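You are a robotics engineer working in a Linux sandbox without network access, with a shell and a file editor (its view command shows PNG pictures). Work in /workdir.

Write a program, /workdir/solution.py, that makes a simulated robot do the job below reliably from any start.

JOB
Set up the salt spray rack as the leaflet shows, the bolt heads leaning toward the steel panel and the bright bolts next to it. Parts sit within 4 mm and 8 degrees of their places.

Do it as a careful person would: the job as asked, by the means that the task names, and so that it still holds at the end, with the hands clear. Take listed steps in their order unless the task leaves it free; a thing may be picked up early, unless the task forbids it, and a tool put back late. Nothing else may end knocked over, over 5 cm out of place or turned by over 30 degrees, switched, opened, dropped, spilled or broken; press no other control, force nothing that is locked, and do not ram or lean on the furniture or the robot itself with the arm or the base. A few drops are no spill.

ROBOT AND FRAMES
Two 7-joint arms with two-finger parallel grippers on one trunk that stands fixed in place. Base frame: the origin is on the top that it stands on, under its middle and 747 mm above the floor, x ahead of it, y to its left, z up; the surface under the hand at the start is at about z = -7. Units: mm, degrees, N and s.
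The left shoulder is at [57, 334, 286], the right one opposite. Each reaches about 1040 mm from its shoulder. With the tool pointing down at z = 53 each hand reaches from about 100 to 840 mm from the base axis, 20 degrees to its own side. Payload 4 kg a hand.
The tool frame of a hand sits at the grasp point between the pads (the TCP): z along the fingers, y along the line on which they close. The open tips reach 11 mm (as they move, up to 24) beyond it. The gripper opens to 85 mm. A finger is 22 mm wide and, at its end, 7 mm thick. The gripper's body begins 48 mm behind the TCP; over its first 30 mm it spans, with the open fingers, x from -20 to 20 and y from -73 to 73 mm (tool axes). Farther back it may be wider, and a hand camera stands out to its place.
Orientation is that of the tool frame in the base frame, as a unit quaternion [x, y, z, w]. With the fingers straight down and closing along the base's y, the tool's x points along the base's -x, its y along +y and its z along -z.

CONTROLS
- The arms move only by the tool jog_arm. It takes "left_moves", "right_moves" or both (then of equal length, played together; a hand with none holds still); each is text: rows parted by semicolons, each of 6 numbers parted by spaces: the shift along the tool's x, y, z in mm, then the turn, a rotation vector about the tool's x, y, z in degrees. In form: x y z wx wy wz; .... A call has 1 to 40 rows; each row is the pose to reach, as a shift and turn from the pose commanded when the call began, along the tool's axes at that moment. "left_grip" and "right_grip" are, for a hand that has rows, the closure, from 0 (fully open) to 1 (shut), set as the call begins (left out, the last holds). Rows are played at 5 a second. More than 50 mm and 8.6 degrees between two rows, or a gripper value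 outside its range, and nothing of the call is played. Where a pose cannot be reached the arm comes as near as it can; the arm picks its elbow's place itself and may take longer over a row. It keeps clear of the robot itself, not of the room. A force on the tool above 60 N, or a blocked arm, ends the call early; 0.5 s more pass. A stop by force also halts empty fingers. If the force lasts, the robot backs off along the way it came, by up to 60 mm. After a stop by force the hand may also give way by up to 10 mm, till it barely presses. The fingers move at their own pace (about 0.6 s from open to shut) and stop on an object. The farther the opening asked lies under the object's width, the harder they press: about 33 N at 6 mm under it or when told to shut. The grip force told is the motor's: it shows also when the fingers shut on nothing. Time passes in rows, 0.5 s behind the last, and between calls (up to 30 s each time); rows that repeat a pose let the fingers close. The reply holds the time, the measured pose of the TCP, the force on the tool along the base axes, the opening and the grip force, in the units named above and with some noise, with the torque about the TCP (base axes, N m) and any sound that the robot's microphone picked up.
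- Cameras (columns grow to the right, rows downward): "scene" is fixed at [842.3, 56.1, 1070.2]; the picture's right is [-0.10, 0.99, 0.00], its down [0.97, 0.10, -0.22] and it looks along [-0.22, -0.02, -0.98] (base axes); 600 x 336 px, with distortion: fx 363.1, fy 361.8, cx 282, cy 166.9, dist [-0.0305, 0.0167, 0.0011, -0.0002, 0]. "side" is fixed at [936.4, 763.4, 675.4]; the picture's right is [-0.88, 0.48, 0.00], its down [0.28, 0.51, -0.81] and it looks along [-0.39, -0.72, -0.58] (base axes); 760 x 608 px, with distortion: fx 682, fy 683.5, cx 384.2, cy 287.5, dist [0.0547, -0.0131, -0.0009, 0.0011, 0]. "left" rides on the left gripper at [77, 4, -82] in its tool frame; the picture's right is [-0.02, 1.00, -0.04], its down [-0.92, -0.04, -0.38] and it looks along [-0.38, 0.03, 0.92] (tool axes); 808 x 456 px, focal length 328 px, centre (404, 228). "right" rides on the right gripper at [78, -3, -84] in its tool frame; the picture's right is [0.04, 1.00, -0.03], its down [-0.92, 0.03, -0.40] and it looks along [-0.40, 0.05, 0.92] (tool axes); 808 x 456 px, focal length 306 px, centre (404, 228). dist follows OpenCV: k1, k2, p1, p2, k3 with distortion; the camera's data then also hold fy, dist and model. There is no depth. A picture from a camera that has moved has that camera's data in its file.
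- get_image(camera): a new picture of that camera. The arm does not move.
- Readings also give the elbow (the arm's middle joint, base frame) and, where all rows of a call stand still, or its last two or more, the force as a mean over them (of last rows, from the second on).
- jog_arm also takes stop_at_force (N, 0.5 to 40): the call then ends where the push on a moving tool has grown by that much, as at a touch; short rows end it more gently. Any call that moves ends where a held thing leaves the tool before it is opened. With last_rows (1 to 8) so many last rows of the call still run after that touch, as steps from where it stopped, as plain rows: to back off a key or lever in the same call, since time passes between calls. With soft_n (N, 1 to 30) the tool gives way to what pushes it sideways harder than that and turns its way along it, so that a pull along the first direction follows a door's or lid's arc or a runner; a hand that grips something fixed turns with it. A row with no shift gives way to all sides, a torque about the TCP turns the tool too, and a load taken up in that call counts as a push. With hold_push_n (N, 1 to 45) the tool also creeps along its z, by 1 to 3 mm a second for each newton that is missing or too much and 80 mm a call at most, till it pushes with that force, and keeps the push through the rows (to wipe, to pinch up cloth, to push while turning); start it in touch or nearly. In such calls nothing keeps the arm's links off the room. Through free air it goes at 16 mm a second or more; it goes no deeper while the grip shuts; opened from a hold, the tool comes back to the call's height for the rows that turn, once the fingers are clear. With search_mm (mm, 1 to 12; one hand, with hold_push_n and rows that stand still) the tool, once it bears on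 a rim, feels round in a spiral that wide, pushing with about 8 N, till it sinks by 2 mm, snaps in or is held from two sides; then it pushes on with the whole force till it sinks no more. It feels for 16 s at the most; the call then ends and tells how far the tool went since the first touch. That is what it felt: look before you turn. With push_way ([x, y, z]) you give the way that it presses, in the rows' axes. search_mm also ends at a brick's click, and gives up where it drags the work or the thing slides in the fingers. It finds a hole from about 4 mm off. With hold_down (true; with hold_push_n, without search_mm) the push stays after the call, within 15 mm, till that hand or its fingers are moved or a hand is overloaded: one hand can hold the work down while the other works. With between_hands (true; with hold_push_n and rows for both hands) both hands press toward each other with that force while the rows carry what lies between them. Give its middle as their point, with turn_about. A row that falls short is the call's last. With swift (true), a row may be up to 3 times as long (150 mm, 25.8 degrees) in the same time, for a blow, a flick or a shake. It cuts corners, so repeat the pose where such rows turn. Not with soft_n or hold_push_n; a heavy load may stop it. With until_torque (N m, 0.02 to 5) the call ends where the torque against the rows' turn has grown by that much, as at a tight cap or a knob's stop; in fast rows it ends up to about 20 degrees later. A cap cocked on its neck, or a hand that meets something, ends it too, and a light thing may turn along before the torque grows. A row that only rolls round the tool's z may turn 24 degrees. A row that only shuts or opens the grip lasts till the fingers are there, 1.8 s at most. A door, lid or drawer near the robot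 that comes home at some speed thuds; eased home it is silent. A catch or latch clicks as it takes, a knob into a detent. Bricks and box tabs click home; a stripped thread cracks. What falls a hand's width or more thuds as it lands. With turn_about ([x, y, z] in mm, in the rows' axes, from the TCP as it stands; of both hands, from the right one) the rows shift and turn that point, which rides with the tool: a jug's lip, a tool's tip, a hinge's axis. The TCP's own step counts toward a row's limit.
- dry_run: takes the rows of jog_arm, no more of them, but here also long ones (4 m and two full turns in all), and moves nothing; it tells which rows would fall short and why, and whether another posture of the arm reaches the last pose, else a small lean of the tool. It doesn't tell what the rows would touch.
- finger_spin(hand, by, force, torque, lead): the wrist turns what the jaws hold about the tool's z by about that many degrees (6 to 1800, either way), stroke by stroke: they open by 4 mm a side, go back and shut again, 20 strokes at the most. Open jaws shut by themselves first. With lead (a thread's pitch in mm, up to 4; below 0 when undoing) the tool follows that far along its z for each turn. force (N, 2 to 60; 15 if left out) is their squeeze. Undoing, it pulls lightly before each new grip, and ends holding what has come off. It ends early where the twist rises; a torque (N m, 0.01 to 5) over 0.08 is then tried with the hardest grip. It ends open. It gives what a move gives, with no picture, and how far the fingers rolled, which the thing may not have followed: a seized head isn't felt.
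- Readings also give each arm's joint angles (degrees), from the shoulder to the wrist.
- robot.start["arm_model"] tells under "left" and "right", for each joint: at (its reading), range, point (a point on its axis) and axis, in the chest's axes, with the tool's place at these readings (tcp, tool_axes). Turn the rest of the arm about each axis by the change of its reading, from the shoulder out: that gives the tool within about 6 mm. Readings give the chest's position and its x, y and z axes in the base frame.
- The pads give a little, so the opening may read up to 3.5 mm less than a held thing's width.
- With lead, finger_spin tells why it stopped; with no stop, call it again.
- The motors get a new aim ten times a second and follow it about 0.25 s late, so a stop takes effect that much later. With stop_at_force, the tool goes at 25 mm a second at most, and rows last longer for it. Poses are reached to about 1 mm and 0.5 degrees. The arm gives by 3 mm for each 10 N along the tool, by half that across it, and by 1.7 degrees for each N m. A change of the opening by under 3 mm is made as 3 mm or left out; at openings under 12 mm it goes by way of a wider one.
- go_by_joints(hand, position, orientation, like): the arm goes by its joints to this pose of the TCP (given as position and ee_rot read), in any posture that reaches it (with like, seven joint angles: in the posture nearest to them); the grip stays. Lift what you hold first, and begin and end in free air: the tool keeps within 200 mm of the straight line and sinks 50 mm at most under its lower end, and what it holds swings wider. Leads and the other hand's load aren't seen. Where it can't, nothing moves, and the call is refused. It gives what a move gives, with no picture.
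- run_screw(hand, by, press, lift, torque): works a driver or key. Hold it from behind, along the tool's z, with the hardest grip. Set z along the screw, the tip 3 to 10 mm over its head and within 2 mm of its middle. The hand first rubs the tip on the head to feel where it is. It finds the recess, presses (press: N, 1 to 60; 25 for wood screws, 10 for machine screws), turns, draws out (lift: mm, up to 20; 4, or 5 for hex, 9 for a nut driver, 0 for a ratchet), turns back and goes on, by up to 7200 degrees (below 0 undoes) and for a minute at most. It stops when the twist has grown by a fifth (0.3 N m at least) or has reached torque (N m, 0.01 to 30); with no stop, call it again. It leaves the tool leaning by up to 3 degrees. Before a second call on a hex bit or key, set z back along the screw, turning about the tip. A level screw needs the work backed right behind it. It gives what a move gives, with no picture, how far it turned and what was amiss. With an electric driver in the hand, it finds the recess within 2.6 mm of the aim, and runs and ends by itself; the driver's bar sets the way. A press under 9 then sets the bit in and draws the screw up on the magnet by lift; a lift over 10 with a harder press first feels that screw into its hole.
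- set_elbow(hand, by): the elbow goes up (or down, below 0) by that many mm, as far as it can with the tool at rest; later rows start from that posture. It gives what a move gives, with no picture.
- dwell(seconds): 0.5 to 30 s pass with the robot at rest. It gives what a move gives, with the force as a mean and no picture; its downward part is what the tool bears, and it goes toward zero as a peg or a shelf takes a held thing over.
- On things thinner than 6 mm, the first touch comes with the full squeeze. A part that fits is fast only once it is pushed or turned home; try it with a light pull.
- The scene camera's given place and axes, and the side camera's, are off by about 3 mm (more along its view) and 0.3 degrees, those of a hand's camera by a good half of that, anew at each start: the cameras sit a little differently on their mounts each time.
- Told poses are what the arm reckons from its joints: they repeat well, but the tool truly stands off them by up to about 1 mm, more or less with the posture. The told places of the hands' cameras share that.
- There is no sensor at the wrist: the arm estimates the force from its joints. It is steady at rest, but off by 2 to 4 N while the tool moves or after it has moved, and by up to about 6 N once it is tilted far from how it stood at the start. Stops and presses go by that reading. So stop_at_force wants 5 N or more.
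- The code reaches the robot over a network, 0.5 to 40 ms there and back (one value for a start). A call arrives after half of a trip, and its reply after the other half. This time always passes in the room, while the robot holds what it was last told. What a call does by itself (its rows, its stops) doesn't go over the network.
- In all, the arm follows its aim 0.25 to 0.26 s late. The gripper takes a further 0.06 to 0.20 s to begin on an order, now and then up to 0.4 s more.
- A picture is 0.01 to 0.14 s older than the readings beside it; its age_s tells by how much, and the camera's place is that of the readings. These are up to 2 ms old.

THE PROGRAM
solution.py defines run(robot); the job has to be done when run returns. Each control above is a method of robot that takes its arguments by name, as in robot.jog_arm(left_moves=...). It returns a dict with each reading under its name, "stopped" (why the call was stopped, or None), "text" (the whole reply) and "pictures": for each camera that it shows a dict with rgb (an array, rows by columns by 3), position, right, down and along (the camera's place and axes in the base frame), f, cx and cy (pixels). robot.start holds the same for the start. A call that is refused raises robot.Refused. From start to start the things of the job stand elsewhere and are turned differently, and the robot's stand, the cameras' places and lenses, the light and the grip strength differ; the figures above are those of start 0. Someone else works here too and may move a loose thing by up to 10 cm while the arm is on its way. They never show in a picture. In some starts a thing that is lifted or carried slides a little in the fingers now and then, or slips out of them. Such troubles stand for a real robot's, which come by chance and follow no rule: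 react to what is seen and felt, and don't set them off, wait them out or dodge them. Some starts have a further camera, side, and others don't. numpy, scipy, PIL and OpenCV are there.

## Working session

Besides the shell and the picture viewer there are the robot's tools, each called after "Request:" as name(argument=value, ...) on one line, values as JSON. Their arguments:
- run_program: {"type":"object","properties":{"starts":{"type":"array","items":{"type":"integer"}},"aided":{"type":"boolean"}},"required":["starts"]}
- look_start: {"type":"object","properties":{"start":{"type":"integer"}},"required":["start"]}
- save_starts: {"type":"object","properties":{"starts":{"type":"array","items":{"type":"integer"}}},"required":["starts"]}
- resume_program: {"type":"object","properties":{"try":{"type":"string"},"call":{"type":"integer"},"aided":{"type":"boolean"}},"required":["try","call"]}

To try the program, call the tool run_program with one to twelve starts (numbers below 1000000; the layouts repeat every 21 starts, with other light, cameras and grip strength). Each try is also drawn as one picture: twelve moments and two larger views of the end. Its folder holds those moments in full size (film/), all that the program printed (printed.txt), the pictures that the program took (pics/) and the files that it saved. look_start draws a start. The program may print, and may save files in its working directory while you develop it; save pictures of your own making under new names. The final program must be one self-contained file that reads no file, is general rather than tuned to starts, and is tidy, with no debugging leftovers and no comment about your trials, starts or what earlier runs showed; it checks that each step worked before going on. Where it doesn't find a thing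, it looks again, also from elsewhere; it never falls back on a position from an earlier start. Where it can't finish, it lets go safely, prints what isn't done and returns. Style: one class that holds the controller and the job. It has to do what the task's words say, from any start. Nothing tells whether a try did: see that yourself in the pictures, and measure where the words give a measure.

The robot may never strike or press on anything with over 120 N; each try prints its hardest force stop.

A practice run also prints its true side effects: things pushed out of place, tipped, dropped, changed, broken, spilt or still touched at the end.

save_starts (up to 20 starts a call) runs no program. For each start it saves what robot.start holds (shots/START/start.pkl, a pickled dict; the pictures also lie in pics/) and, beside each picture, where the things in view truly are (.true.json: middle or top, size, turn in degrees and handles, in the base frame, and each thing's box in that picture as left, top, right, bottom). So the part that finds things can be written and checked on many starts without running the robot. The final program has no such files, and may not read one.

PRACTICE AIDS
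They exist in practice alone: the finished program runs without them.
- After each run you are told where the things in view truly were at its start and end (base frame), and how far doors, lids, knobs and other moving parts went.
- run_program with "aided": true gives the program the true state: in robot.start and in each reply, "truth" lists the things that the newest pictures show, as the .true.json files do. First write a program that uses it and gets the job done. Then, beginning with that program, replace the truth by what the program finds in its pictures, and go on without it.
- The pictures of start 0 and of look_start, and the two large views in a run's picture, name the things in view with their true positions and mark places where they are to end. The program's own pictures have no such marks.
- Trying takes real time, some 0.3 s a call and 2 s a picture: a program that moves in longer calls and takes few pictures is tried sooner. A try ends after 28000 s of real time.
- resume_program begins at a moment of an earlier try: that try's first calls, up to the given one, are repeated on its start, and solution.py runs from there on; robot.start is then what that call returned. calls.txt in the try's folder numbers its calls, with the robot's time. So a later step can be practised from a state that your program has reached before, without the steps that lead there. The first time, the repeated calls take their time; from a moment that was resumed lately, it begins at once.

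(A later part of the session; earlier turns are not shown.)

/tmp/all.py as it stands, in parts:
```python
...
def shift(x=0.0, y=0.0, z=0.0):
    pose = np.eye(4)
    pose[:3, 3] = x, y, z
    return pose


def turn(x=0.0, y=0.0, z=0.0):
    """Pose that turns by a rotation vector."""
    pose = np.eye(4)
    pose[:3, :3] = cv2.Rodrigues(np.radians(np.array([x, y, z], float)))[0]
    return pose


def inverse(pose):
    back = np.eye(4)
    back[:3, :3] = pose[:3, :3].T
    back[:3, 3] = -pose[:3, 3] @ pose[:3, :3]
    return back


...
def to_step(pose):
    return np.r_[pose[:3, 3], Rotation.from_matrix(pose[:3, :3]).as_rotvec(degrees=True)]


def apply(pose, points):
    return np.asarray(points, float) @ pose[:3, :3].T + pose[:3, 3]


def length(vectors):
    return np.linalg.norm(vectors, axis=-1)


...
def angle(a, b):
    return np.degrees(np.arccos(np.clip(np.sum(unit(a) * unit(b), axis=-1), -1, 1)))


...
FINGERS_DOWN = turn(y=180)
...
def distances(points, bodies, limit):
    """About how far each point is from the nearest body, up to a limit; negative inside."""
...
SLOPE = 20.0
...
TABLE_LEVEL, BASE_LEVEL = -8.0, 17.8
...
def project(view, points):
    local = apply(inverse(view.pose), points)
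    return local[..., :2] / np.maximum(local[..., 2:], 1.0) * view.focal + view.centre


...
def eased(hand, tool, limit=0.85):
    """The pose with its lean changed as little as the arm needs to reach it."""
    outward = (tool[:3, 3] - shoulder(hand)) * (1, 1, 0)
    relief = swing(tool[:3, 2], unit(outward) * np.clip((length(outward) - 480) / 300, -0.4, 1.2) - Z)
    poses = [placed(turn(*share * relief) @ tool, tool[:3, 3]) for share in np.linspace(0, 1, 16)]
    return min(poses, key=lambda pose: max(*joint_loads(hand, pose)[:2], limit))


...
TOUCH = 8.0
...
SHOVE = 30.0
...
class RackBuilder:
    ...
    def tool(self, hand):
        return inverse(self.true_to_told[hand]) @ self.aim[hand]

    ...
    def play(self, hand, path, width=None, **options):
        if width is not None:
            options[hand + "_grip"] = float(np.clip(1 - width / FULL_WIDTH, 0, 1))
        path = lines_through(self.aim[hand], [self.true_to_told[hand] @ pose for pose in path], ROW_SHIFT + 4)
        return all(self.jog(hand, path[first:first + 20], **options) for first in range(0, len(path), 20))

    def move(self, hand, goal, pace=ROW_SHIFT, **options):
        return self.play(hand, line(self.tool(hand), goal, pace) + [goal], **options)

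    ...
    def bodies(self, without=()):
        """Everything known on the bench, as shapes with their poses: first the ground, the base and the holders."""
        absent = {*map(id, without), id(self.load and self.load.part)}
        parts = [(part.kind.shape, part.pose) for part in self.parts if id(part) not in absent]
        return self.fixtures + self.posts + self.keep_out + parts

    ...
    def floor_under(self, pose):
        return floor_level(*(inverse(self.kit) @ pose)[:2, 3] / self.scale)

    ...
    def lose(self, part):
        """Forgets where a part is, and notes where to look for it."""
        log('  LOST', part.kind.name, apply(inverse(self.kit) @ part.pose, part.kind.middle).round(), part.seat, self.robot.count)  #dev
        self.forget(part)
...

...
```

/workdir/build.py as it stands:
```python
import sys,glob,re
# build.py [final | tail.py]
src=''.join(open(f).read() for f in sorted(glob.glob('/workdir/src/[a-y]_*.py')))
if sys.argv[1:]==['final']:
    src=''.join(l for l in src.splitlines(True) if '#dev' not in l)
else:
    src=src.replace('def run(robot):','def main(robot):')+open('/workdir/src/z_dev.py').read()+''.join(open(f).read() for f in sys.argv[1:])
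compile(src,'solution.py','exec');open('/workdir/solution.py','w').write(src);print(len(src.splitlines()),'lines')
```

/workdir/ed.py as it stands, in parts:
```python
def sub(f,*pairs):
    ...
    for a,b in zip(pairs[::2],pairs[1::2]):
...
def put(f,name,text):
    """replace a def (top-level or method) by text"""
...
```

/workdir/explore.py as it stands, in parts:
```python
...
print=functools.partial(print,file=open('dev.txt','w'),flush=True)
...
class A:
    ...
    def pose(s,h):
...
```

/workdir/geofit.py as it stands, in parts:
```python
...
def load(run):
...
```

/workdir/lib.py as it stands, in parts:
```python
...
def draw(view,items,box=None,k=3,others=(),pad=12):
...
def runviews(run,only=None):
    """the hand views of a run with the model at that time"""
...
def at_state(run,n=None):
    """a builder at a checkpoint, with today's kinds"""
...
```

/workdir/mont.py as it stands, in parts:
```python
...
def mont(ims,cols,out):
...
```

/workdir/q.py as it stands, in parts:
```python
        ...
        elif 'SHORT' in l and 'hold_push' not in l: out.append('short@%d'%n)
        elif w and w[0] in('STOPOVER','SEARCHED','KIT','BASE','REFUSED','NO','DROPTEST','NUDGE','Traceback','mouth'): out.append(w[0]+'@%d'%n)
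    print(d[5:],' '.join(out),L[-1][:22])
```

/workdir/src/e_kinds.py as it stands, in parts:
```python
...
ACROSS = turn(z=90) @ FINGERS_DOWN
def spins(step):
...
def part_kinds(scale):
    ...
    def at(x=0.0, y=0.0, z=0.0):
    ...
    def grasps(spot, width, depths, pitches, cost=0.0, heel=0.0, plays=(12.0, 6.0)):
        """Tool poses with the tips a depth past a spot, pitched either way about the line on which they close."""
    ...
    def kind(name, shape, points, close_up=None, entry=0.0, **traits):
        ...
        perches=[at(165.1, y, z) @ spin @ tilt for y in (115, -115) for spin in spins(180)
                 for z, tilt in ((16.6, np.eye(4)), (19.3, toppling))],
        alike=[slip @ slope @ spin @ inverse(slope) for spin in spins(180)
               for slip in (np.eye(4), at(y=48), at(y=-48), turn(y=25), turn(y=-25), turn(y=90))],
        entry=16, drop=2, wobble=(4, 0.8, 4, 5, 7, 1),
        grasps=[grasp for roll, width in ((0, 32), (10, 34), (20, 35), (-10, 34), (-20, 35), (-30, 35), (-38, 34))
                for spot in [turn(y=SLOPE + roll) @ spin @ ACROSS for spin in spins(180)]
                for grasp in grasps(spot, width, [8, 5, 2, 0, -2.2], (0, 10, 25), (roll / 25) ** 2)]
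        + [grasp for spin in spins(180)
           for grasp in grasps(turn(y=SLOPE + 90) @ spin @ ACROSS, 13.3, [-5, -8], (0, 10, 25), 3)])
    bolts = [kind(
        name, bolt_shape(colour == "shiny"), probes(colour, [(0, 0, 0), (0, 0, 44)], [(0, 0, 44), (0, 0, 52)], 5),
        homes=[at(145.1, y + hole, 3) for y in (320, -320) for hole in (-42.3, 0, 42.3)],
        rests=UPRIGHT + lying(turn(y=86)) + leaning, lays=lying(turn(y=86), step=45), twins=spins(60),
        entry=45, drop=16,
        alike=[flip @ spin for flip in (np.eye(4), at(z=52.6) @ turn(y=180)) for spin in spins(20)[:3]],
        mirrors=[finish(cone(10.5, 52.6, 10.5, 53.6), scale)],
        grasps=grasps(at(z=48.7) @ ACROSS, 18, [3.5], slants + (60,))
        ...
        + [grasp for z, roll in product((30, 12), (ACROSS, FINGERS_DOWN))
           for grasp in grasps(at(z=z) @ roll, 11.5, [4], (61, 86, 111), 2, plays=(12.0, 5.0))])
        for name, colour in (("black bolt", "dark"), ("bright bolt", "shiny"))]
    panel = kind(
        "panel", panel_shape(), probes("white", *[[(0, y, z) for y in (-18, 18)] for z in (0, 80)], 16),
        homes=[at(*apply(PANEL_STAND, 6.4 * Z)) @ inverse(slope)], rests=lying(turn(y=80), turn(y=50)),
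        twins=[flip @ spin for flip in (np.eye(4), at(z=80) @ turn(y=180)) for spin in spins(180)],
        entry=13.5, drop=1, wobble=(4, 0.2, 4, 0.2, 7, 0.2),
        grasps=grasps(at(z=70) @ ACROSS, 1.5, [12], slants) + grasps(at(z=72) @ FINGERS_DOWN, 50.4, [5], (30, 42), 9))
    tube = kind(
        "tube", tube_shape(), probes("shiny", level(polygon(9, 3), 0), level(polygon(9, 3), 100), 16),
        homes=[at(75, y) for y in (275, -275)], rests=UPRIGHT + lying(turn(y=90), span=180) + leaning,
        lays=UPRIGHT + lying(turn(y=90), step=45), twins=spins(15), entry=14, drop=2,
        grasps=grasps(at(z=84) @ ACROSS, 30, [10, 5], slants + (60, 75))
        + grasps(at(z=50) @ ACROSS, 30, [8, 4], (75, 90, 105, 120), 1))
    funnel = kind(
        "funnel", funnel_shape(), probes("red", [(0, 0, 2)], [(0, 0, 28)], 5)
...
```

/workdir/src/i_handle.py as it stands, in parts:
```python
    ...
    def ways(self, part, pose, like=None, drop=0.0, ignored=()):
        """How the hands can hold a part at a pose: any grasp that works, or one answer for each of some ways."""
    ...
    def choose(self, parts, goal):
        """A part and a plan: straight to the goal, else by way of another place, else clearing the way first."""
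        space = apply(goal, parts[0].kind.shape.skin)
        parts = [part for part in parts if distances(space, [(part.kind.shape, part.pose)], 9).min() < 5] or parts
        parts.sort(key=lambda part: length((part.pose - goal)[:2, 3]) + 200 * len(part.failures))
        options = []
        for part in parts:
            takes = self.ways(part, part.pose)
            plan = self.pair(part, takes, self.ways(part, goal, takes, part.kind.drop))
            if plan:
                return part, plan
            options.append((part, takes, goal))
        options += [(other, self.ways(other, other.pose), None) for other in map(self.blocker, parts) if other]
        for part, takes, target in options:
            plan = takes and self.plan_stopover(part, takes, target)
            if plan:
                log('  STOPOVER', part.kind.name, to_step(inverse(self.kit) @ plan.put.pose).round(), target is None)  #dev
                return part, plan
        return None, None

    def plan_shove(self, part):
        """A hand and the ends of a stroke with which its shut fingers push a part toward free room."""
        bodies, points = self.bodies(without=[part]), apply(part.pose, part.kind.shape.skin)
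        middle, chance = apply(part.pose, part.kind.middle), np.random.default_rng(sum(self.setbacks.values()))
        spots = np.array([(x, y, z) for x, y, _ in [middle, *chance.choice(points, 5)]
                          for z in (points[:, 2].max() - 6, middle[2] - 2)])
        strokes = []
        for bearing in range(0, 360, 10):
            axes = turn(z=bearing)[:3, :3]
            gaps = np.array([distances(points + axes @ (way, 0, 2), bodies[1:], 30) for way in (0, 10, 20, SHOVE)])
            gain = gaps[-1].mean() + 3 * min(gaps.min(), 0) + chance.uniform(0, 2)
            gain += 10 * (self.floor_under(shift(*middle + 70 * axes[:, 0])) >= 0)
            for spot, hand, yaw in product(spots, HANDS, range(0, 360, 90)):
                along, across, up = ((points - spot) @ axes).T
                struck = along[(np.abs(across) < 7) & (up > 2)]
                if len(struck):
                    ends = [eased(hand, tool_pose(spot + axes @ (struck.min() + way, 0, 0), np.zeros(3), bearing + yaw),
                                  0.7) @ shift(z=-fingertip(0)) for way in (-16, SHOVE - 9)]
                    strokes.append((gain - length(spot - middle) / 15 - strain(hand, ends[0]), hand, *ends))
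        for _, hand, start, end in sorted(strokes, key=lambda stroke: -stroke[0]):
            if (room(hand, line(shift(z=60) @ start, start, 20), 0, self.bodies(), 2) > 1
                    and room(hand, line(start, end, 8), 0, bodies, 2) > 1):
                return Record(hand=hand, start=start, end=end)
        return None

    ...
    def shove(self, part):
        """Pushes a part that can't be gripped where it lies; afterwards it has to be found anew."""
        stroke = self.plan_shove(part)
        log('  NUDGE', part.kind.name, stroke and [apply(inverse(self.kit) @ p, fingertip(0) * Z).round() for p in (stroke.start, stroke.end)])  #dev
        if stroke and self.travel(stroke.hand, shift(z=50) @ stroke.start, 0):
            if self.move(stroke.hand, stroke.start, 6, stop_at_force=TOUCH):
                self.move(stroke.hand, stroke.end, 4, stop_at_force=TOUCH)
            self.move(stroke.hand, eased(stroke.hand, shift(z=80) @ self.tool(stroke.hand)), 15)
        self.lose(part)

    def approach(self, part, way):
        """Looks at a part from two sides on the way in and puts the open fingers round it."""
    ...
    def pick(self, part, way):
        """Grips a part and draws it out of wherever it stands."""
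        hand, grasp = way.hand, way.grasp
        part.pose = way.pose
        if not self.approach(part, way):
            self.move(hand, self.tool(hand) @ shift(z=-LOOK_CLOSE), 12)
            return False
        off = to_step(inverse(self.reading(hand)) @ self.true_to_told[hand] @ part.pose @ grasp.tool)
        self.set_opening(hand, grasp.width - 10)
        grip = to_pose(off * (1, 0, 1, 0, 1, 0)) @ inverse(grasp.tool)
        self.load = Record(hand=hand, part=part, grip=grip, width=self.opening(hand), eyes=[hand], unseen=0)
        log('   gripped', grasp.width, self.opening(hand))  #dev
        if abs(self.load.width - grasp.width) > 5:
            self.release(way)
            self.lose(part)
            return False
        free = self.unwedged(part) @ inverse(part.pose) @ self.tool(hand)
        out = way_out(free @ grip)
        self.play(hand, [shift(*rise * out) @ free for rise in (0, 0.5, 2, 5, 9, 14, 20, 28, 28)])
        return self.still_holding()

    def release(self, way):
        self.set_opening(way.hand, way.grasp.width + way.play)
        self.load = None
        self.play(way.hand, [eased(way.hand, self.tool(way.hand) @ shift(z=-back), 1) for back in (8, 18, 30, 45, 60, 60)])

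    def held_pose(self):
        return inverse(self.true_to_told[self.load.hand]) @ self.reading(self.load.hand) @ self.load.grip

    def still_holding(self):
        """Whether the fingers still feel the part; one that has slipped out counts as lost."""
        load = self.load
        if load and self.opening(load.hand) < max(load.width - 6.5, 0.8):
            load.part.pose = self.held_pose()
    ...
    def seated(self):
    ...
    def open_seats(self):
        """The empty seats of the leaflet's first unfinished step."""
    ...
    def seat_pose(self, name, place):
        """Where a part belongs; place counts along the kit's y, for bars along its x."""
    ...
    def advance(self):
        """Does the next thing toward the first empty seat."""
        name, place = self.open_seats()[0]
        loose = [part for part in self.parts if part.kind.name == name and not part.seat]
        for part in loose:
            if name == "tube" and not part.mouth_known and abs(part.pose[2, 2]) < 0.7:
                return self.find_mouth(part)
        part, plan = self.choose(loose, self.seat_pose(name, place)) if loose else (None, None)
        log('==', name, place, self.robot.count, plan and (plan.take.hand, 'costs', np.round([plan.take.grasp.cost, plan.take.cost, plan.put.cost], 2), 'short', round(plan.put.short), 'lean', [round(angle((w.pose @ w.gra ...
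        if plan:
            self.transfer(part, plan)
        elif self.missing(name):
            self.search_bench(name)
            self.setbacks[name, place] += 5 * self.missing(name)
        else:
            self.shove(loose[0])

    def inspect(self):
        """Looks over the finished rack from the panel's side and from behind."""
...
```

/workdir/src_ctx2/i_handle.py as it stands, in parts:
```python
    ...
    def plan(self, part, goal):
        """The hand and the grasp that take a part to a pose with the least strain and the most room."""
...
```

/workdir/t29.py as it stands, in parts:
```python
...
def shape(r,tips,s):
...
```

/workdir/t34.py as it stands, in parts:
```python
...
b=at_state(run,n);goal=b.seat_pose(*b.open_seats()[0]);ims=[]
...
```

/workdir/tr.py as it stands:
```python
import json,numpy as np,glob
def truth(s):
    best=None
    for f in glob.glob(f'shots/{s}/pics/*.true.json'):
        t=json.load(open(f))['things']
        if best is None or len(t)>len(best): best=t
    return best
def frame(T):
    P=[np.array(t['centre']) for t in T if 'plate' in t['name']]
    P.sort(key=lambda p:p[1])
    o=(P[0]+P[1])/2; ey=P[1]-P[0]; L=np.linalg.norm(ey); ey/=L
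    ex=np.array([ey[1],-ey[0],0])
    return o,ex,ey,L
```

```bash
cd /workdir; python3 q.py 020 | sed 's/STOP@[0-9]*(stopped in row [0-9]* ([a-z ]*)//g; s/DROPTEST/DROP/g' | cut -c1-900; python3 - <<'E'
from lib import *
ims=[]
for run,c in (('020_start41',(356,137,18)),('020_start42',(517,238,2)),('020_start43',(539,176,2)),('020_start44',(419,-92,31)),('020_start45',(497,71,28))):
    D=pickle.load(open(f'runs/{run}/views.pkl','rb'))[-14:];c=np.array(c,float)
    D=[d for d in D if angle(c-d['pose'][:3,3],d['pose'][:3,2])<28];D.sort(key=lambda d:length(c-d['pose'][:3,3]))
    for v in runviews(run,[d['number'] for d in D[:2]]):
        u=project(v,c);r=95*v.focal/length(c-v.pose[:3,3]);im=draw(v,[],np.r_[np.maximum(u-r,0),np.minimum(u+r,(808,456))].astype(int),250);cv2.putText(im,run[-2:]+':'+str(v.number),(3,15),0,.5,(0,255,255));ims.append(im)
mont(ims,5,'v/a.png')
E
```

```text
020_start40 |plate 1 |plate -1 |bar -1 |bar 1 |black 1 KIT@115 |black 0 KIT@128 KIT@133 KIT@136 |black -1 |bright 1 slid |bright 0 |bright -1 |panel 0 |tube 1 DROP@255 LOST@258 tube [ 70 380 136 ] |tube 1 |tube -1 DROP@296 LOST@300 tube [ 83 -207 158 ] |tube -1 |funnel 1 DROP@340 LOST@344 funnel [-17 284 182 ] |funnel 1 slid |funnel -1 slid calls 414 real 946.968
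020_start41 |plate 1 |plate -1 DROP@49 LOST@52 plate [ -0 -178 104 ] |plate -1 |bar -1 |bar 1 DROP@107 LOST@111 bar [155 -66 166 ] |bar 1 |black 1 |black 0  LOST@172 black bolt [ 143 -314 57 ] |black 0 |black -1 |bright 1 |bright 0 slid slid slid |bright -1 slid slid |panel 0 DROP@307 LOST@311 panel [ 92 155 147 ] |panel 0(NOPLAN) NUDGE@320 LOST@327 panel [ 93 192 20 ] |panel 0(NOPLAN) NUDGE@337 LOST@343 panel [ 91 196 17 ] |panel 0(NOPLAN) NUDGE@354 LOST@359 panel [ 84 212 15 ] |panel 0(NOPLAN) NUDGE@368 LOST@375 panel [ 81 211 13 ] |panel 0(NOPLAN) NUDGE@384 LOST@391 panel [ 79 207 11 ] |panel 0(NOPLAN) NUDGE@400 LOST@408 panel [ 79 205 12 ] |panel 0(NOPLAN) NUDGE@417 LOST@425 panel [ 79 187 11 ] |panel 0(NOPLAN) NUDGE@436 LOST@441 panel [ 82 209 13 ] |panel 0(NOPLAN) NUDGE@452 LOST@457 panel [ 79 195 12 ] |panel 0(NOPLAN) NUDGE@466 LOST@471 panel [ 77 189 15 ] |panel 0(NOPLAN) NUDGE@4
020_start42 |plate 1 DROP@32 LOST@36 plate [ 2 121 102 ] |plate 1 BASE@59 KIT@59 BASE@61 KIT@61 BASE@67 KIT@67 BASE@67 KIT@67 |plate -1 |bar -1 DROP@110 LOST@113 bar [ 141 -113 104 ] |bar -1 slid |bar 1 DROP@162 LOST@168 bar [27 0 92 ] |black 1 DROP@182 LOST@186 black bolt [ 33 109 160 ] |black 1 |black 0 STOPOVER@234 |black -1 |black -1 |bright 1 |bright 0 DROP@304 LOST@308 bright bolt [ 47 -0 145 ] |bright 0 slid STOPOVER@338 |bright -1 |bright -1 slid |panel 0 DROP@401 LOST@405 panel [ 81 190 82 ] |panel 0(NOPLAN) NUDGE@414 LOST@421 panel [ 41 176 9 ] |panel 0(NOPLAN) NUDGE@434 LOST@434 panel [ 39 164 1 ] |panel 0(NOPLAN) NUDGE@447 LOST@447 panel [ 39 164 1 ] |panel 0(NOPLAN) NUDGE@458 LOST@458 panel [ 39 164 1 ] |panel 0(NOPLAN) NUDGE@468 LOST@468 panel [ 39 164 1 ] |panel 0(NOPLAN) NUDGE@478 LOST@478 panel [ 39 164 1 ] |panel 0(NOPLAN) NUDGE@489 LOST@489 panel [ 39 164 1 ] |panel 0(
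020_start43 |plate 1 DROP@32 LOST@36 plate [ -4 202 87 ] |plate 1 |plate -1 DROP@73 LOST@77 plate [ -5 -202 177 ] |plate -1 |bar -1 DROP@114 LOST@117 bar [155 109 96 ] |bar -1 |bar 1 |black 1 |black 0 |black -1 |bright 1 |bright 0 DROP@254 LOST@258 bright bolt [ 92 -59 128 ] |bright 0 slid STOPOVER@290 |bright -1 |bright -1 |panel 0 DROP@340 LOST@344 panel [ 75 74 128 ] |panel 0(NOPLAN) NUDGE@353 LOST@353 panel [ 72 127 18 ] |panel 0(NOPLAN) NUDGE@363 LOST@363 panel [ 72 127 18 ] |panel 0(NOPLAN) NUDGE@376 LOST@376 panel [ 72 127 18 ] |panel 0(NOPLAN) NUDGE@386 LOST@386 panel [ 72 127 18 ] |panel 0(NOPLAN) NUDGE@396 LOST@396 panel [ 72 127 18 ] |panel 0(NOPLAN) NUDGE@406 LOST@414 panel [ 72 127 18 ] |panel 0(NOPLAN) NUDGE@423 LOST@428 panel [119 122 13 ] |panel 0(NOPLAN) NUDGE@438 LOST@438 panel [139 119 2 ] |panel 0(NOPLAN) NUDGE@448 LOST@448 panel [140 119 1 ] |panel 0(NOPLAN) NUDGE@45
020_start44 |plate 1 |plate -1 DROP@52 LOST@56 plate [ 2 -109 102 ] |plate -1 |bar -1 DROP@92 LOST@96 bar [ 66 44 148 ] |bar -1 |bar 1(NOPLAN) NUDGE@127 LOST@135 bar [74 53 24 ] |bar 1(NOPLAN) NUDGE@144 LOST@150 bar [42 47 24 ] |bar 1(NOPLAN) NUDGE@159 LOST@165 bar [11 41 25 ] |bar 1(NOPLAN) NUDGE@178 LOST@185 bar [-22 36 24 ] |bar 1(NOPLAN) NUDGE@194 LOST@199 bar [-21 28 24 ] |bar 1(NOPLAN) NUDGE@209 LOST@216 bar [-18 16 24 ] BASE@217 |bar 1(NOPLAN) NUDGE@225 LOST@225 bar [11 30 24 ] |bar 1(NOPLAN) NUDGE@235 LOST@240 bar [11 30 24 ] |bar 1(NOPLAN) NUDGE@249 LOST@256 bar [ 9 -3 24 ] |bar 1(NOPLAN) NUDGE@265 LOST@273 bar [-18 -23 24 ] |bar 1(NOPLAN) NUDGE@282 LOST@288 bar [-21 -10 24 ] |bar 1(NOPLAN) NUDGE@297 LOST@303 bar [-24 2 24 ] calls 315 real 1363.76
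020_start45 |plate 1 |plate -1 DROP@51 LOST@54 plate [ -1 -173 103 ] |plate -1 |bar -1 |bar 1 DROP@110 LOST@114 bar [109 -59 149 ] |bar 1 |black 1 |black 0 |black -1 |bright 1 DROP@212 LOST@216 bright bolt [ 86 99 159 ] |bright 1 slid NO@245 |bright 1 |bright 0 DROP@290 LOST@294 bright bolt [ 48 0 148 ] |bright 0 slid |bright -1(NOPLAN) NUDGE@330 LOST@330 bright bolt [ 42 -17 24 ] |bright -1(NOPLAN) NUDGE@342 LOST@342 bright bolt [ 41 -17 23 ] |bright -1(NOPLAN) NUDGE@352 LOST@352 bright bolt [ 41 -17 23 ] |bright -1(NOPLAN) NUDGE@362 LOST@362 bright bolt [ 41 -17 23 ] |bright -1(NOPLAN) |bright -1(NOPLAN) NUDGE@388 LOST@388 bright bolt [ 42 -17 24 ] |bright -1(NOPLAN) NUDGE@400 LOST@400 bright bolt [ 42 -17 25 ] |bright -1(NOPLAN) NUDGE@411 LOST@411 bright bolt [ 42 -17 24 ] |bright -1(NOPLAN) NUDGE@427 LOST@427 bright bolt [ 42 -17 24 ] |bright -1(NOPLAN) NUDGE@443 LOST@443 bright bolt
```

View /workdir/v/a.png

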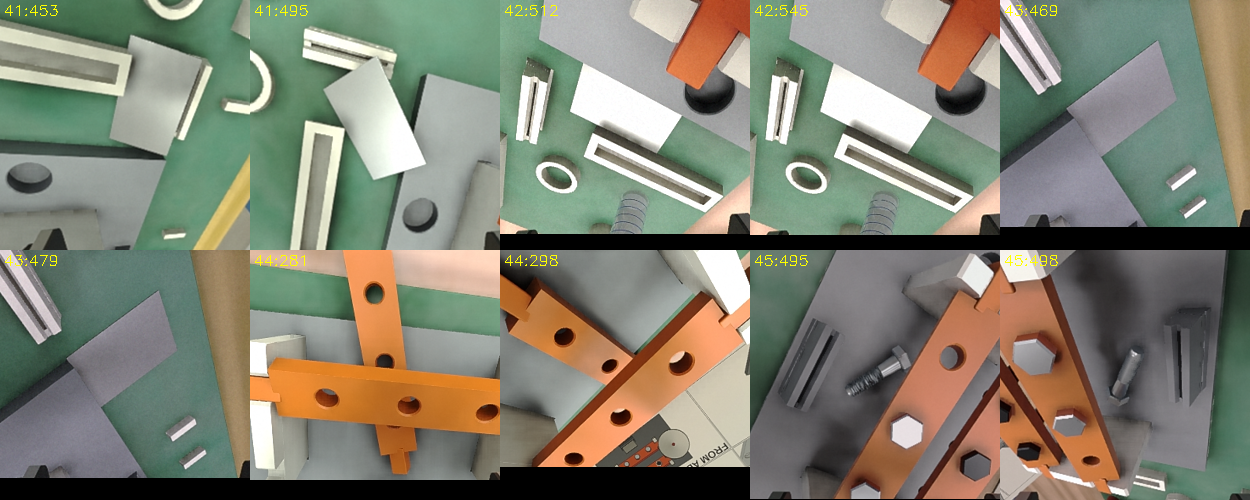

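```bash
cd /workdir && python3 - <<'E'
import glob,re
out=[]
for f in sorted(glob.glob('runs/0*/dev.txt')):
    L=open(f).read().splitlines()
    for i,l in enumerate(L):
        if 'held thing left' in l and not any('DROPTEST' in x for x in L[max(i-5,0):i]):
            out+=[re.sub(r'[ .]+',' ',x[7:x.index(']')+1]) for x in L[i:i+4] if 'LOST' in x][:1]
print('; '.join(out))
from ed import *
sub('e_kinds','''        + [grasp for spin in spins(180)
''','''        + [grasp for y, roll, spin in product((58, -58), (0, -20), spins(180))
           for grasp in grasps(at(y=y) @ turn(y=SLOPE + roll) @ spin @ ACROSS, 32 - roll / 7, [5, 2], (0, 22, 45), 5)]
        + [grasp for spin in spins(180)
''',''' + grasps(at(z=72) @ FINGERS_DOWN, 50.4, [5], (30, 42), 9))''','''
        + [grasp for z in (72, 55, 38) for grasp in grasps(at(z=z) @ FINGERS_DOWN, 50.4, [6, 3], (30, 42, 55), 9, -7)])''')
E
cat > t48.py <<'E'
from lib import *
import lib
for a in sys.argv[1:]:
    run,n=a.split(':');b=at_state(run,int(n));name,place=b.open_seats()[0];L=[p for p in b.parts if p.kind.name==name and not p.seat][-1:];t=time.time()
    T=b.ways(L[0],L[0].pose);part,plan=b.choose(L,b.seat_pose(name,place))
    print(a,to_step(inverse(b.kit)@L[0].pose).round(),len(T),'takes',plan and (part.kind.name,plan.take.hand,round(plan.take.grasp.width),round(float(plan.cost),1),'short',round(plan.put.short),[round(angle((w.pose@w.grasp.tool)[:3,2],-Z)) for w in (plan.take,plan.put)]),round(time.time()-t),flush=True)
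E
(python3 t48.py 020_start44:{105,127,144,159,178,249,297} > /tmp/a.txt 2>&1 & sleep 2; python3 t48.py 020_start41:{320,337,354,417} 020_start42:414 020_start43:{353,423} 020_start45:330 > /tmp/b.txt 2>&1; wait); cat /tmp/a.txt /tmp/b.txt; python3 t34.py 020_start45 330 'bright bolt'
```

```text
plate [ 0 152 163 ]; tube [ 124 -246 170 ]; black bolt [ 185 -277 55 ]; bright bolt [170 227 106 ]; tube [147 -93 83 ]; bright bolt [152 98 53 ]; black bolt [ 135 -295 145 ]; black bolt [134 297 56 ]; black bolt [126 445 257 ]; funnel [ -28 -356 150 ]; black bolt [136 261 56 ]; funnel [ 20 352 161 ]; plate [ -4 204 73 ]; bar [152 106 45 ]; bar [124 83 120 ]; plate [ 0 -84 86 ]; black bolt [ 159 -318 142 ]; bright bolt [ 112 -268 54 ]; bright bolt [ 116 -345 142 ]; bar [201 277 35 ]; funnel [-18 223 161 ]; black bolt [ 143 -314 57 ]
020_start44:105 [ 74.  53.  24.  19. -16.  95.] 42 takes ('bar', 'left', 30, 5.0, 'short', 0, [2, 20]) 7
020_start44:127 [ 74.  53.  24.  19. -16.  95.] 42 takes ('bar', 'left', 30, 5.0, 'short', 0, [2, 20]) 7
020_start44:144 [ 42.  47.  24.  19. -16.  96.] 0 takes None 7
020_start44:159 [ 11.  41.  25.  13. -11.  98.] 0 takes None 7
020_start44:178 [-22.  36.  24.  16. -15.  98.] 2 takes ('bar', 'left', 30, 7.2, 'short', 1, [23, 29]) 5
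020_start44:249 [  9.  -3.  24.  21. -12. 123.] 0 takes None 6
020_start44:297 [-24.   2.  24.  15. -16.  88.] 23 takes ('bar', 'left', 30, 5.0, 'short', 0, [1, 20]) 6
020_start41:320 [ 78. 228.  13.  56.  60. -41.] 0 takes None 1
020_start41:337 [103. 160.  23. -97.  42.  61.] 0 takes None 1
020_start41:354 [ 75. 250.  11.  66.  57. -44.] 0 takes None 1
020_start41:417 [ 79. 147.  11. -79.  50.  51.] 0 takes None 1
020_start42:414 [  4. 175.   9.  16.  89.  18.] 0 takes None 1
020_start43:353 [ 35. 127.  18.   1.  90.  -0.] 0 takes None 1
020_start43:423 [ 155.  122.    2.  107.   -0. -145.] 2 takes None 3
020_start45:330 [ 54.   5.  22.  76. -41.  -2.] 0 takes None 2
[ 54.12   4.73  22.47  75.67 -40.79  -1.62] mid [ 41.87 -17.06  24.23] base [497.02  70.59  27.59] low 17.170714589438074
0 takes 0 direct
reachable [('-7.9', '1.0', 'left', '44', '41', '689'), ('-7.9', '1.0', 'left', '39', '41', '689'), ('-9.4', '1.0', 'left', '43', '33', '690'), ('-9.4', '1.0', 'left', '40', '33', '690')]
roomy []
```

```bash
cd /workdir && python3 - <<'E'
import tr
T=tr.truth(0)
print([x for x in (T.values() if isinstance(T,dict) else T) if 'panel' in str(x)][:1])
E
grep -h 'gripped 1\.[0-9]* ' runs/018*/dev.txt | head -4; grep -h -A14 '== panel' runs/018*/dev.txt >/dev/null; for r in 55 58 62 65 66; do awk '/== panel/{f=1} /== tube|mouth/{f=0} f' runs/018_start$r/dev.txt | grep SLID | cut -c1-110; done
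```

```text
[{'name': 'steel reference panel', 'centre': [568.0, 264.0, 42.0], 'size': [47.0, 1.0, 75.0], 'yaw': 88.0, 'tilt': 20, 'foot_top_z': [7.0, 77.0], 'box': [434, 377, 472, 440]}]
   gripped 1.41 1.1
   gripped 1.432 1.7
   gripped 1.396 1.2
   gripped 1.403 1.6
   grip [-1.27  0.1   0.57  0.55 -1.11  1.04] 0.795 [48. 79.] SLID
   grip [ 3.1   0.43  0.14  0.95  1.25 -0.17] 0.754 [50. 79.] SLID
   grip [-1.33 -0.29  3.44 -0.94 -0.59 -0.24] 0.744 [48. 80.] SLID
   grip [-1.53 -0.35  3.64  0.01  3.44 -0.33] 0.722 [49. 79.] SLID
   grip [ 1.61  0.57 -0.63  0.98  1.2   0.58] 0.76 [48. 68.] SLID
```

```bash
cd /workdir && python3 - <<'E'
from ed import *
sub('e_kinds','''
        + [grasp for z in (72, 55, 38) for grasp in grasps(at(z=z) @ FINGERS_DOWN, 50.4, [6, 3], (30, 42, 55), 9, -7)])''',')')
sub('i_handle','''        parts.sort(key=lambda part: length((part.pose - goal)[:2, 3]) + 200 * len(part.failures))
''','''        parts.sort(key=lambda part: (self.floor_under(part.pose) < BASE_LEVEL,
                                     length((part.pose - goal)[:2, 3]) + 200 * len(part.failures)))
''','''            gain += 10 * (self.floor_under''','''            gain += distances(points + axes @ (SHOVE, 0, 50), bodies[1:], 30).mean()
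            gain += 10 * (self.floor_under''','''            self.move(stroke.hand, eased(stroke.hand, shift(z=80) @ self.tool(stroke.hand)), 15)
        self.lose(part)
''','''            self.move(stroke.hand, eased(stroke.hand, shift(z=80) @ self.tool(stroke.hand)), 15)
        self.lose(part)
        return stroke is not None
''','''where it lies; afterwards it has to be found anew."""''','''where it lies, to be found anew; false if there is no room for that."""''',
'''        else:
            self.shove(loose[0])
''','''        elif not self.shove(loose[0]):
            self.setbacks[name, place] += 2
''','''        self.play(hand, [shift(*rise * out) @ free for rise in (0, 0.5, 2, 5, 9, 14, 20, 28, 28)])
        return self.still_holding()
''','''        self.play(hand, [shift(*rise * out) @ free for rise in (0, 0.5, 2, 5, 9, 14, 20, 28, 28)])
        if self.still_holding():
            self.draw_from_under_bars()
        return self.still_holding()

    def draw_from_under_bars(self):
        """Moves the held part sideways till no seated bar is over it."""
        hand, points = self.load.hand, apply(self.held_pose(), self.load.part.kind.shape.skin)
        column = np.vstack([points + rise * Z for rise in range(0, 60, 8)])
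        bars = [(part.kind.shape, part.pose) for (name, _), part in self.seated().items() if name == "bar"]
        if distances(column, bars, 3).min() < 3:
            way = self.kit[:3, 0] * np.sign((self.tool(hand) - bars[0][1])[:3, 3] @ self.kit[:3, 0])
            far = max(range(0, 220, 10), key=lambda far: distances(column + far * way, bars, 6).min())
            self.move(hand, eased(hand, shift(*far * way) @ self.tool(hand), 1), 8, stop_at_force=TOUCH)
''')
E
python3 build.py
```

```text
1992 lines
```

Request:
run_program(starts=[56,60,63,73,75,82])

```text
start 56: the program ran to its end; ended at 615 s after 358 calls; force stops 0; side effects: none; picture: runs/021_start56/film.png
truly, at the start (base frame, mm): notched side plate middle [451.0, -157.0, 52.0], turned 85.0 degrees; sloping specimen bar middle [628.0, -72.0, 22.0], turned 85.0 degrees; bright specimen bolt middle [635.0, 445.0, 31.0], turned -163.0 degrees; bright specimen bolt middle [591.0, -274.0, 34.0], turned -50.0 degrees; bright specimen bolt middle [641.0, 319.0, 34.0], turned -57.0 degrees; fog measuring tube middle [525.0, -223.0, 55.0], turned 2.0 degrees; fog funnel middle [378.0, -279.0, 58.0], turned -161.0 degrees; notched side plate middle [487.0, 270.0, 52.0], turned 85.0 degrees; sloping specimen bar middle [639.0, 150.0, 22.0], turned -92.0 degrees; black specimen bolt middle [626.0, -243.0, 31.0], turned -126.0 degrees; black specimen bolt middle [694.0, 359.0, 31.0], turned 62.0 degrees; black specimen bolt middle [558.0, -336.0, 31.0], turned -137.0 degrees; fog measuring tube middle [424.0, 359.0, 55.0], turned -150.0 degrees; fog funnel middle [545.0, 440.0, 58.0], turned -167.0 degrees; steel reference panel middle [587.0, 251.0, 49.0], turned 85.0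 degrees; spray rack base middle [493.0, 54.0, 26.0], turned 85.0 degrees
truly, at the end (base frame, mm): notched side plate middle [467.0, -29.0, 53.0], turned 85.0 degrees; sloping specimen bar middle [503.0, 53.0, 88.0], turned 85.0 degrees; bright specimen bolt middle [496.0, 5.0, 77.0], turned -153.0 degrees; bright specimen bolt middle [500.0, 53.0, 77.0], turned -150.0 degrees; bright specimen bolt middle [504.0, 101.0, 77.0], turned 28.0 degrees; fog measuring tube middle [464.0, -71.0, 59.0], turned 162.0 degrees; fog funnel middle [464.0, -70.0, 146.0], turned -165.0 degrees; notched side plate middle [481.0, 140.0, 53.0], turned 85.0 degrees; sloping specimen bar middle [445.0, 58.0, 88.0], turned 85.0 degrees; black specimen bolt middle [441.0, 58.0, 77.0], turned -36.0 degrees; black specimen bolt middle [445.0, 106.0, 77.0], turned 144.0 degrees; black specimen bolt middle [437.0, 11.0, 77.0], turned -37.0 degrees; fog measuring tube middle [485.0, 181.0, 59.0], turned 105.0 degrees; fog funnel middle [485.0, 182.0, 146.0], turned 142.0 degrees; steel reference panel middle [552.0, 48.0, 67.0], turned 85.0 degrees; orange cloth middle [361.0, 637.0, 15.0], its own corners [[261.0, 565.0, 18.0], [314.0, 651.0, 1.0], [456.0, 661.0, -2.0], [328.0, 599.0, 39.0]], 23% lying open

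start 60: the program ran to its end; ended at 832 s after 452 calls; force stops 0; side effects: none; picture: runs/021_start60/film.png
truly, at the start (base frame, mm): notched side plate middle [416.0, -121.0, 52.0], turned 92.0 degrees; sloping specimen bar middle [645.0, -12.0, 11.0], turned -101.0 degrees; bright specimen bolt middle [550.0, -263.0, 32.0], turned 1.0 degrees; bright specimen bolt middle [592.0, 515.0, 32.0], turned 93.0 degrees; bright specimen bolt middle [603.0, -190.0, 32.0], turned -28.0 degrees; fog measuring tube middle [451.0, -176.0, 55.0], turned 60.0 degrees; fog funnel middle [362.0, -275.0, 58.0], turned -69.0 degrees; notched side plate middle [399.0, 305.0, 52.0], turned 92.0 degrees; sloping specimen bar middle [571.0, 213.0, 23.0], turned 92.0 degrees; black specimen bolt middle [570.0, 350.0, 32.0], turned -114.0 degrees; black specimen bolt middle [653.0, 410.0, 5.0], turned 86.0 degrees; black specimen bolt middle [568.0, -219.0, 35.0], turned -108.0 degrees; fog measuring tube middle [516.0, 498.0, 55.0], turned 93.0 degrees; fog funnel middle [332.0, 415.0, 58.0], turned -111.0 degrees; steel reference panel middle [499.0, 299.0, 49.0], turned 92.0 degrees; salt spray rack leaflet middle [167.0, 17.0, 130.0], turned 89.0 degrees
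truly, at the end (base frame, mm): notched side plate middle [420.0, 11.0, 53.0], turned 92.0 degrees; sloping specimen bar middle [447.0, 96.0, 88.0], turned 92.0 degrees; bright specimen bolt middle [443.0, 96.0, 77.0], turned 91.0 degrees; bright specimen bolt middle [445.0, 49.0, 77.0], turned 92.0 degrees; bright specimen bolt middle [442.0, 144.0, 77.0], turned 35.0 degrees; fog measuring tube middle [421.0, -30.0, 59.0], turned -148.0 degrees; fog funnel middle [422.0, -30.0, 145.0], turned -84.0 degrees; notched side plate middle [415.0, 179.0, 53.0], turned 92.0 degrees; sloping specimen bar middle [388.0, 94.0, 88.0], turned 92.0 degrees; black specimen bolt middle [383.0, 142.0, 77.0], turned -89.0 degrees; black specimen bolt middle [386.0, 46.0, 77.0], turned 37.0 degrees; black specimen bolt middle [384.0, 94.0, 77.0], turned -31.0 degrees; fog measuring tube middle [413.0, 221.0, 59.0], turned 96.0 degrees; fog funnel middle [413.0, 221.0, 145.0], turned -173.0 degrees; steel reference panel middle [494.0, 98.0, 67.0], turned -88.0 degrees; orange cloth middle [228.0, 655.0, 15.0], its own corners [[137.0, 571.0, 18.0], [180.0, 664.0, 1.0], [319.0, 691.0, -1.0], [200.0, 613.0, 39.0]], 23% lying open

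start 63: the program ran to its end; ended at 607 s after 346 calls; force stops 0; side effects: none; picture: runs/021_start63/film.png
truly, at the start (base frame, mm): notched side plate middle [463.0, -125.0, 45.0], turned 88.0 degrees; sloping specimen bar middle [612.0, -42.0, 17.0], turned -88.0 degrees; bright specimen bolt middle [598.0, -266.0, 28.0], turned 88.0 degrees; bright specimen bolt middle [679.0, 358.0, 25.0], turned 25.0 degrees; bright specimen bolt middle [616.0, 330.0, 28.0], turned 157.0 degrees; fog measuring tube middle [555.0, -146.0, 47.0], turned -85.0 degrees; fog funnel middle [406.0, -262.0, 50.0], turned 164.0 degrees; notched side plate middle [475.0, 276.0, 45.0], turned 88.0 degrees; sloping specimen bar middle [630.0, 178.0, 17.0], turned 88.0 degrees; black specimen bolt middle [601.0, -187.0, 28.0], turned -80.0 degrees; black specimen bolt middle [580.0, -239.0, 25.0], turned -98.0 degrees; black specimen bolt middle [577.0, 439.0, 25.0], turned 133.0 degrees; fog measuring tube middle [474.0, 326.0, 47.0], turned -116.0 degrees; fog funnel middle [363.0, 392.0, 21.0], turned 118.0 degrees; steel reference panel middle [568.0, 264.0, 42.0], turned 88.0 degrees; spray rack base middle [491.0, 75.0, 20.0], turned 88.0 degrees
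truly, at the end (base frame, mm): notched side plate middle [471.0, -4.0, 46.0], turned 88.0 degrees; sloping specimen bar middle [445.0, 77.0, 78.0], turned 88.0 degrees; bright specimen bolt middle [496.0, 31.0, 68.0], turned 146.0 degrees; bright specimen bolt middle [497.0, 75.0, 68.0], turned 89.0 degrees; bright specimen bolt middle [499.0, 120.0, 68.0], turned -150.0 degrees; fog measuring tube middle [477.0, 194.0, 51.0], turned 68.0 degrees; fog funnel middle [470.0, -43.0, 132.0], turned -169.0 degrees; notched side plate middle [475.0, 154.0, 46.0], turned 88.0 degrees; sloping specimen bar middle [500.0, 75.0, 78.0], turned 88.0 degrees; black specimen bolt middle [442.0, 77.0, 68.0], turned -34.0 degrees; black specimen bolt middle [441.0, 32.0, 68.0], turned -35.0 degrees; black specimen bolt middle [443.0, 122.0, 68.0], turned -149.0 degrees; fog measuring tube middle [470.0, -43.0, 51.0], turned -165.0 degrees; fog funnel middle [477.0, 193.0, 132.0], turned 178.0 degrees; steel reference panel middle [546.0, 73.0, 59.0], turned 88.0 degrees; orange cloth middle [324.0, 649.0, 11.0], its own corners [[228.0, 572.0, 14.0], [277.0, 661.0, -3.0], [417.0, 678.0, -6.0], [293.0, 609.0, 35.0]], 23% lying open

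start 73: the program ran to its end; ended at 684 s after 379 calls; force stops 0; side effects: none; picture: runs/021_start73/film.png
truly, at the start (base frame, mm): notched side plate middle [434.0, -133.0, 51.0], turned 93.0 degrees; sloping specimen bar middle [655.0, -9.0, 9.0], turned 93.0 degrees; bright specimen bolt middle [519.0, 317.0, 31.0], turned -53.0 degrees; bright specimen bolt middle [507.0, 416.0, 31.0], turned 168.0 degrees; bright specimen bolt middle [600.0, -171.0, 31.0], turned 101.0 degrees; fog measuring tube middle [540.0, -143.0, 54.0], turned -117.0 degrees; fog funnel middle [420.0, -286.0, 57.0], turned -28.0 degrees; notched side plate middle [415.0, 276.0, 51.0], turned 93.0 degrees; sloping specimen bar middle [581.0, 188.0, 22.0], turned 93.0 degrees; black specimen bolt middle [582.0, -226.0, 34.0], turned -31.0 degrees; black specimen bolt middle [606.0, 409.0, 31.0], turned 110.0 degrees; black specimen bolt middle [566.0, -317.0, 31.0], turned 130.0 degrees; fog measuring tube middle [273.0, 379.0, 13.0], turned -88.0 degrees; fog funnel middle [421.0, 455.0, 57.0], turned -14.0 degrees; steel reference panel middle [511.0, 271.0, 48.0], turned 93.0 degrees; spray rack base middle [447.0, 72.0, 26.0], turned 93.0 degrees
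truly, at the end (base frame, mm): notched side plate middle [433.0, -10.0, 52.0], turned 93.0 degrees; sloping specimen bar middle [457.0, 73.0, 85.0], turned 93.0 degrees; bright specimen bolt middle [451.0, 118.0, 74.0], turned -88.0 degrees; bright specimen bolt middle [456.0, 27.0, 74.0], turned -145.0 degrees; bright specimen bolt middle [454.0, 73.0, 74.0], turned 149.0 degrees; fog measuring tube middle [424.0, 192.0, 57.0], turned 51.0 degrees; fog funnel middle [435.0, -50.0, 140.0], turned -14.0 degrees; notched side plate middle [425.0, 152.0, 52.0], turned 93.0 degrees; sloping specimen bar middle [400.0, 70.0, 85.0], turned 93.0 degrees; black specimen bolt middle [397.0, 70.0, 74.0], turned 37.0 degrees; black specimen bolt middle [395.0, 116.0, 74.0], turned 149.0 degrees; black specimen bolt middle [399.0, 25.0, 74.0], turned -146.0 degrees; fog measuring tube middle [435.0, -50.0, 57.0], turned 178.0 degrees; fog funnel middle [424.0, 192.0, 140.0], turned -75.0 degrees; steel reference panel middle [503.0, 75.0, 65.0], turned 93.0 degrees; orange cloth middle [238.0, 632.0, 16.0], its own corners [[147.0, 548.0, 19.0], [189.0, 640.0, 2.0], [328.0, 668.0, -1.0], [210.0, 590.0, 40.0]], 23% lying open

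start 75: the program ran to its end; ended at 598 s after 349 calls; force stops 0; side effects: none; picture: runs/021_start75/film.png
truly, at the start (base frame, mm): notched side plate middle [544.0, -260.0, 43.0], turned 130.0 degrees; sloping specimen bar middle [649.0, -26.0, 0.0], turned 130.0 degrees; bright specimen bolt middle [700.0, -260.0, 23.0], turned 128.0 degrees; bright specimen bolt middle [328.0, 206.0, 26.0], turned -14.0 degrees; bright specimen bolt middle [714.0, -185.0, 23.0], turned -121.0 degrees; fog measuring tube middle [616.0, -177.0, 45.0], turned 137.0 degrees; fog funnel middle [656.0, -326.0, 48.0], turned -24.0 degrees; notched side plate middle [286.0, 42.0, 43.0], turned 130.0 degrees; sloping specimen bar middle [465.0, 74.0, 15.0], turned 130.0 degrees; black specimen bolt middle [354.0, 176.0, 26.0], turned 1.0 degrees; black specimen bolt middle [756.0, -324.0, 23.0], turned 125.0 degrees; black specimen bolt middle [253.0, 246.0, 23.0], turned 84.0 degrees; fog measuring tube middle [160.0, 288.0, 38.0], turned 159.0 degrees; fog funnel middle [160.0, 144.0, 48.0], turned -104.0 degrees; steel reference panel middle [363.0, 96.0, 40.0], turned 130.0 degrees; salt spray rack leaflet middle [254.0, -270.0, 124.0], turned 130.0 degrees
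truly, at the end (base frame, mm): notched side plate middle [469.0, -166.0, 44.0], turned 130.0 degrees; sloping specimen bar middle [438.0, -87.0, 76.0], turned 130.0 degrees; bright specimen bolt middle [465.0, -123.0, 65.0], turned -171.0 degrees; bright specimen bolt middle [408.0, -56.0, 65.0], turned 8.0 degrees; bright specimen bolt middle [436.0, -89.0, 65.0], turned -51.0 degrees; fog measuring tube middle [342.0, -17.0, 49.0], turned 129.0 degrees; fog funnel middle [495.0, -195.0, 129.0], turned -18.0 degrees; notched side plate middle [367.0, -46.0, 44.0], turned 130.0 degrees; sloping specimen bar middle [397.0, -124.0, 76.0], turned 130.0 degrees; black specimen bolt middle [366.0, -92.0, 65.0], turned 72.0 degrees; black specimen bolt middle [423.0, -159.0, 65.0], turned -171.0 degrees; black specimen bolt middle [394.0, -126.0, 65.0], turned 131.0 degrees; fog measuring tube middle [494.0, -195.0, 49.0], turned 148.0 degrees; fog funnel middle [342.0, -16.0, 129.0], turned 163.0 degrees; steel reference panel middle [473.0, -58.0, 57.0], turned -50.0 degrees; salt spray rack leaflet middle [254.0, -270.0, 124.0], turned 130.0 degrees

start 82: the program ran to its end; ended at 615 s after 357 calls; force stops 0; side effects: none; picture: runs/021_start82/film.png
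truly, at the start (base frame, mm): notched side plate middle [450.0, -105.0, 46.0], turned 97.0 degrees; sloping specimen bar middle [681.0, -58.0, 1.0], turned -86.0 degrees; bright specimen bolt middle [563.0, -243.0, 26.0], turned -31.0 degrees; bright specimen bolt middle [558.0, -197.0, 26.0], turned 110.0 degrees; bright specimen bolt middle [634.0, -128.0, 26.0], turned 33.0 degrees; fog measuring tube middle [537.0, -95.0, 49.0], turned -154.0 degrees; fog funnel middle [470.0, -234.0, 56.0], turned 30.0 degrees; notched side plate middle [402.0, 305.0, 46.0], turned 97.0 degrees; sloping specimen bar middle [576.0, 229.0, 17.0], turned -83.0 degrees; black specimen bolt middle [538.0, 382.0, 29.0], turned 112.0 degrees; black specimen bolt middle [615.0, 429.0, 19.0], turned -78.0 degrees; black specimen bolt middle [608.0, 505.0, 19.0], turned 62.0 degrees; fog measuring tube middle [456.0, 486.0, 49.0], turned 101.0 degrees; fog funnel middle [313.0, 474.0, 52.0], turned 29.0 degrees; steel reference panel middle [500.0, 307.0, 43.0], turned 97.0 degrees; spray rack base middle [449.0, 103.0, 21.0], turned 97.0 degrees
truly, at the end (base frame, mm): notched side plate middle [440.0, 19.0, 47.0], turned 97.0 degrees; sloping specimen bar middle [459.0, 104.0, 81.0], turned 97.0 degrees; bright specimen bolt middle [461.0, 58.0, 70.0], turned -25.0 degrees; bright specimen bolt middle [456.0, 104.0, 70.0], turned 40.0 degrees; bright specimen bolt middle [451.0, 150.0, 70.0], turned 151.0 degrees; fog measuring tube middle [445.0, -20.0, 53.0], turned -149.0 degrees; fog funnel middle [445.0, -20.0, 137.0], turned 45.0 degrees; notched side plate middle [422.0, 182.0, 47.0], turned 97.0 degrees; sloping specimen bar middle [402.0, 98.0, 81.0], turned 97.0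 degrees; black specimen bolt middle [394.0, 143.0, 70.0], turned -141.0 degrees; black specimen bolt middle [399.0, 97.0, 70.0], turned -26.0 degrees; black specimen bolt middle [404.0, 52.0, 70.0], turned 96.0 degrees; fog measuring tube middle [417.0, 222.0, 53.0], turned 105.0 degrees; fog funnel middle [416.0, 221.0, 137.0], turned -50.0 degrees; steel reference panel middle [506.0, 109.0, 61.0], turned -83.0 degrees; orange cloth middle [202.0, 647.0, 11.0], its own corners [[118.0, 556.0, 14.0], [153.0, 652.0, -3.0], [290.0, 689.0, -6.0], [177.0, 603.0, 35.0]], 23% lying open
```

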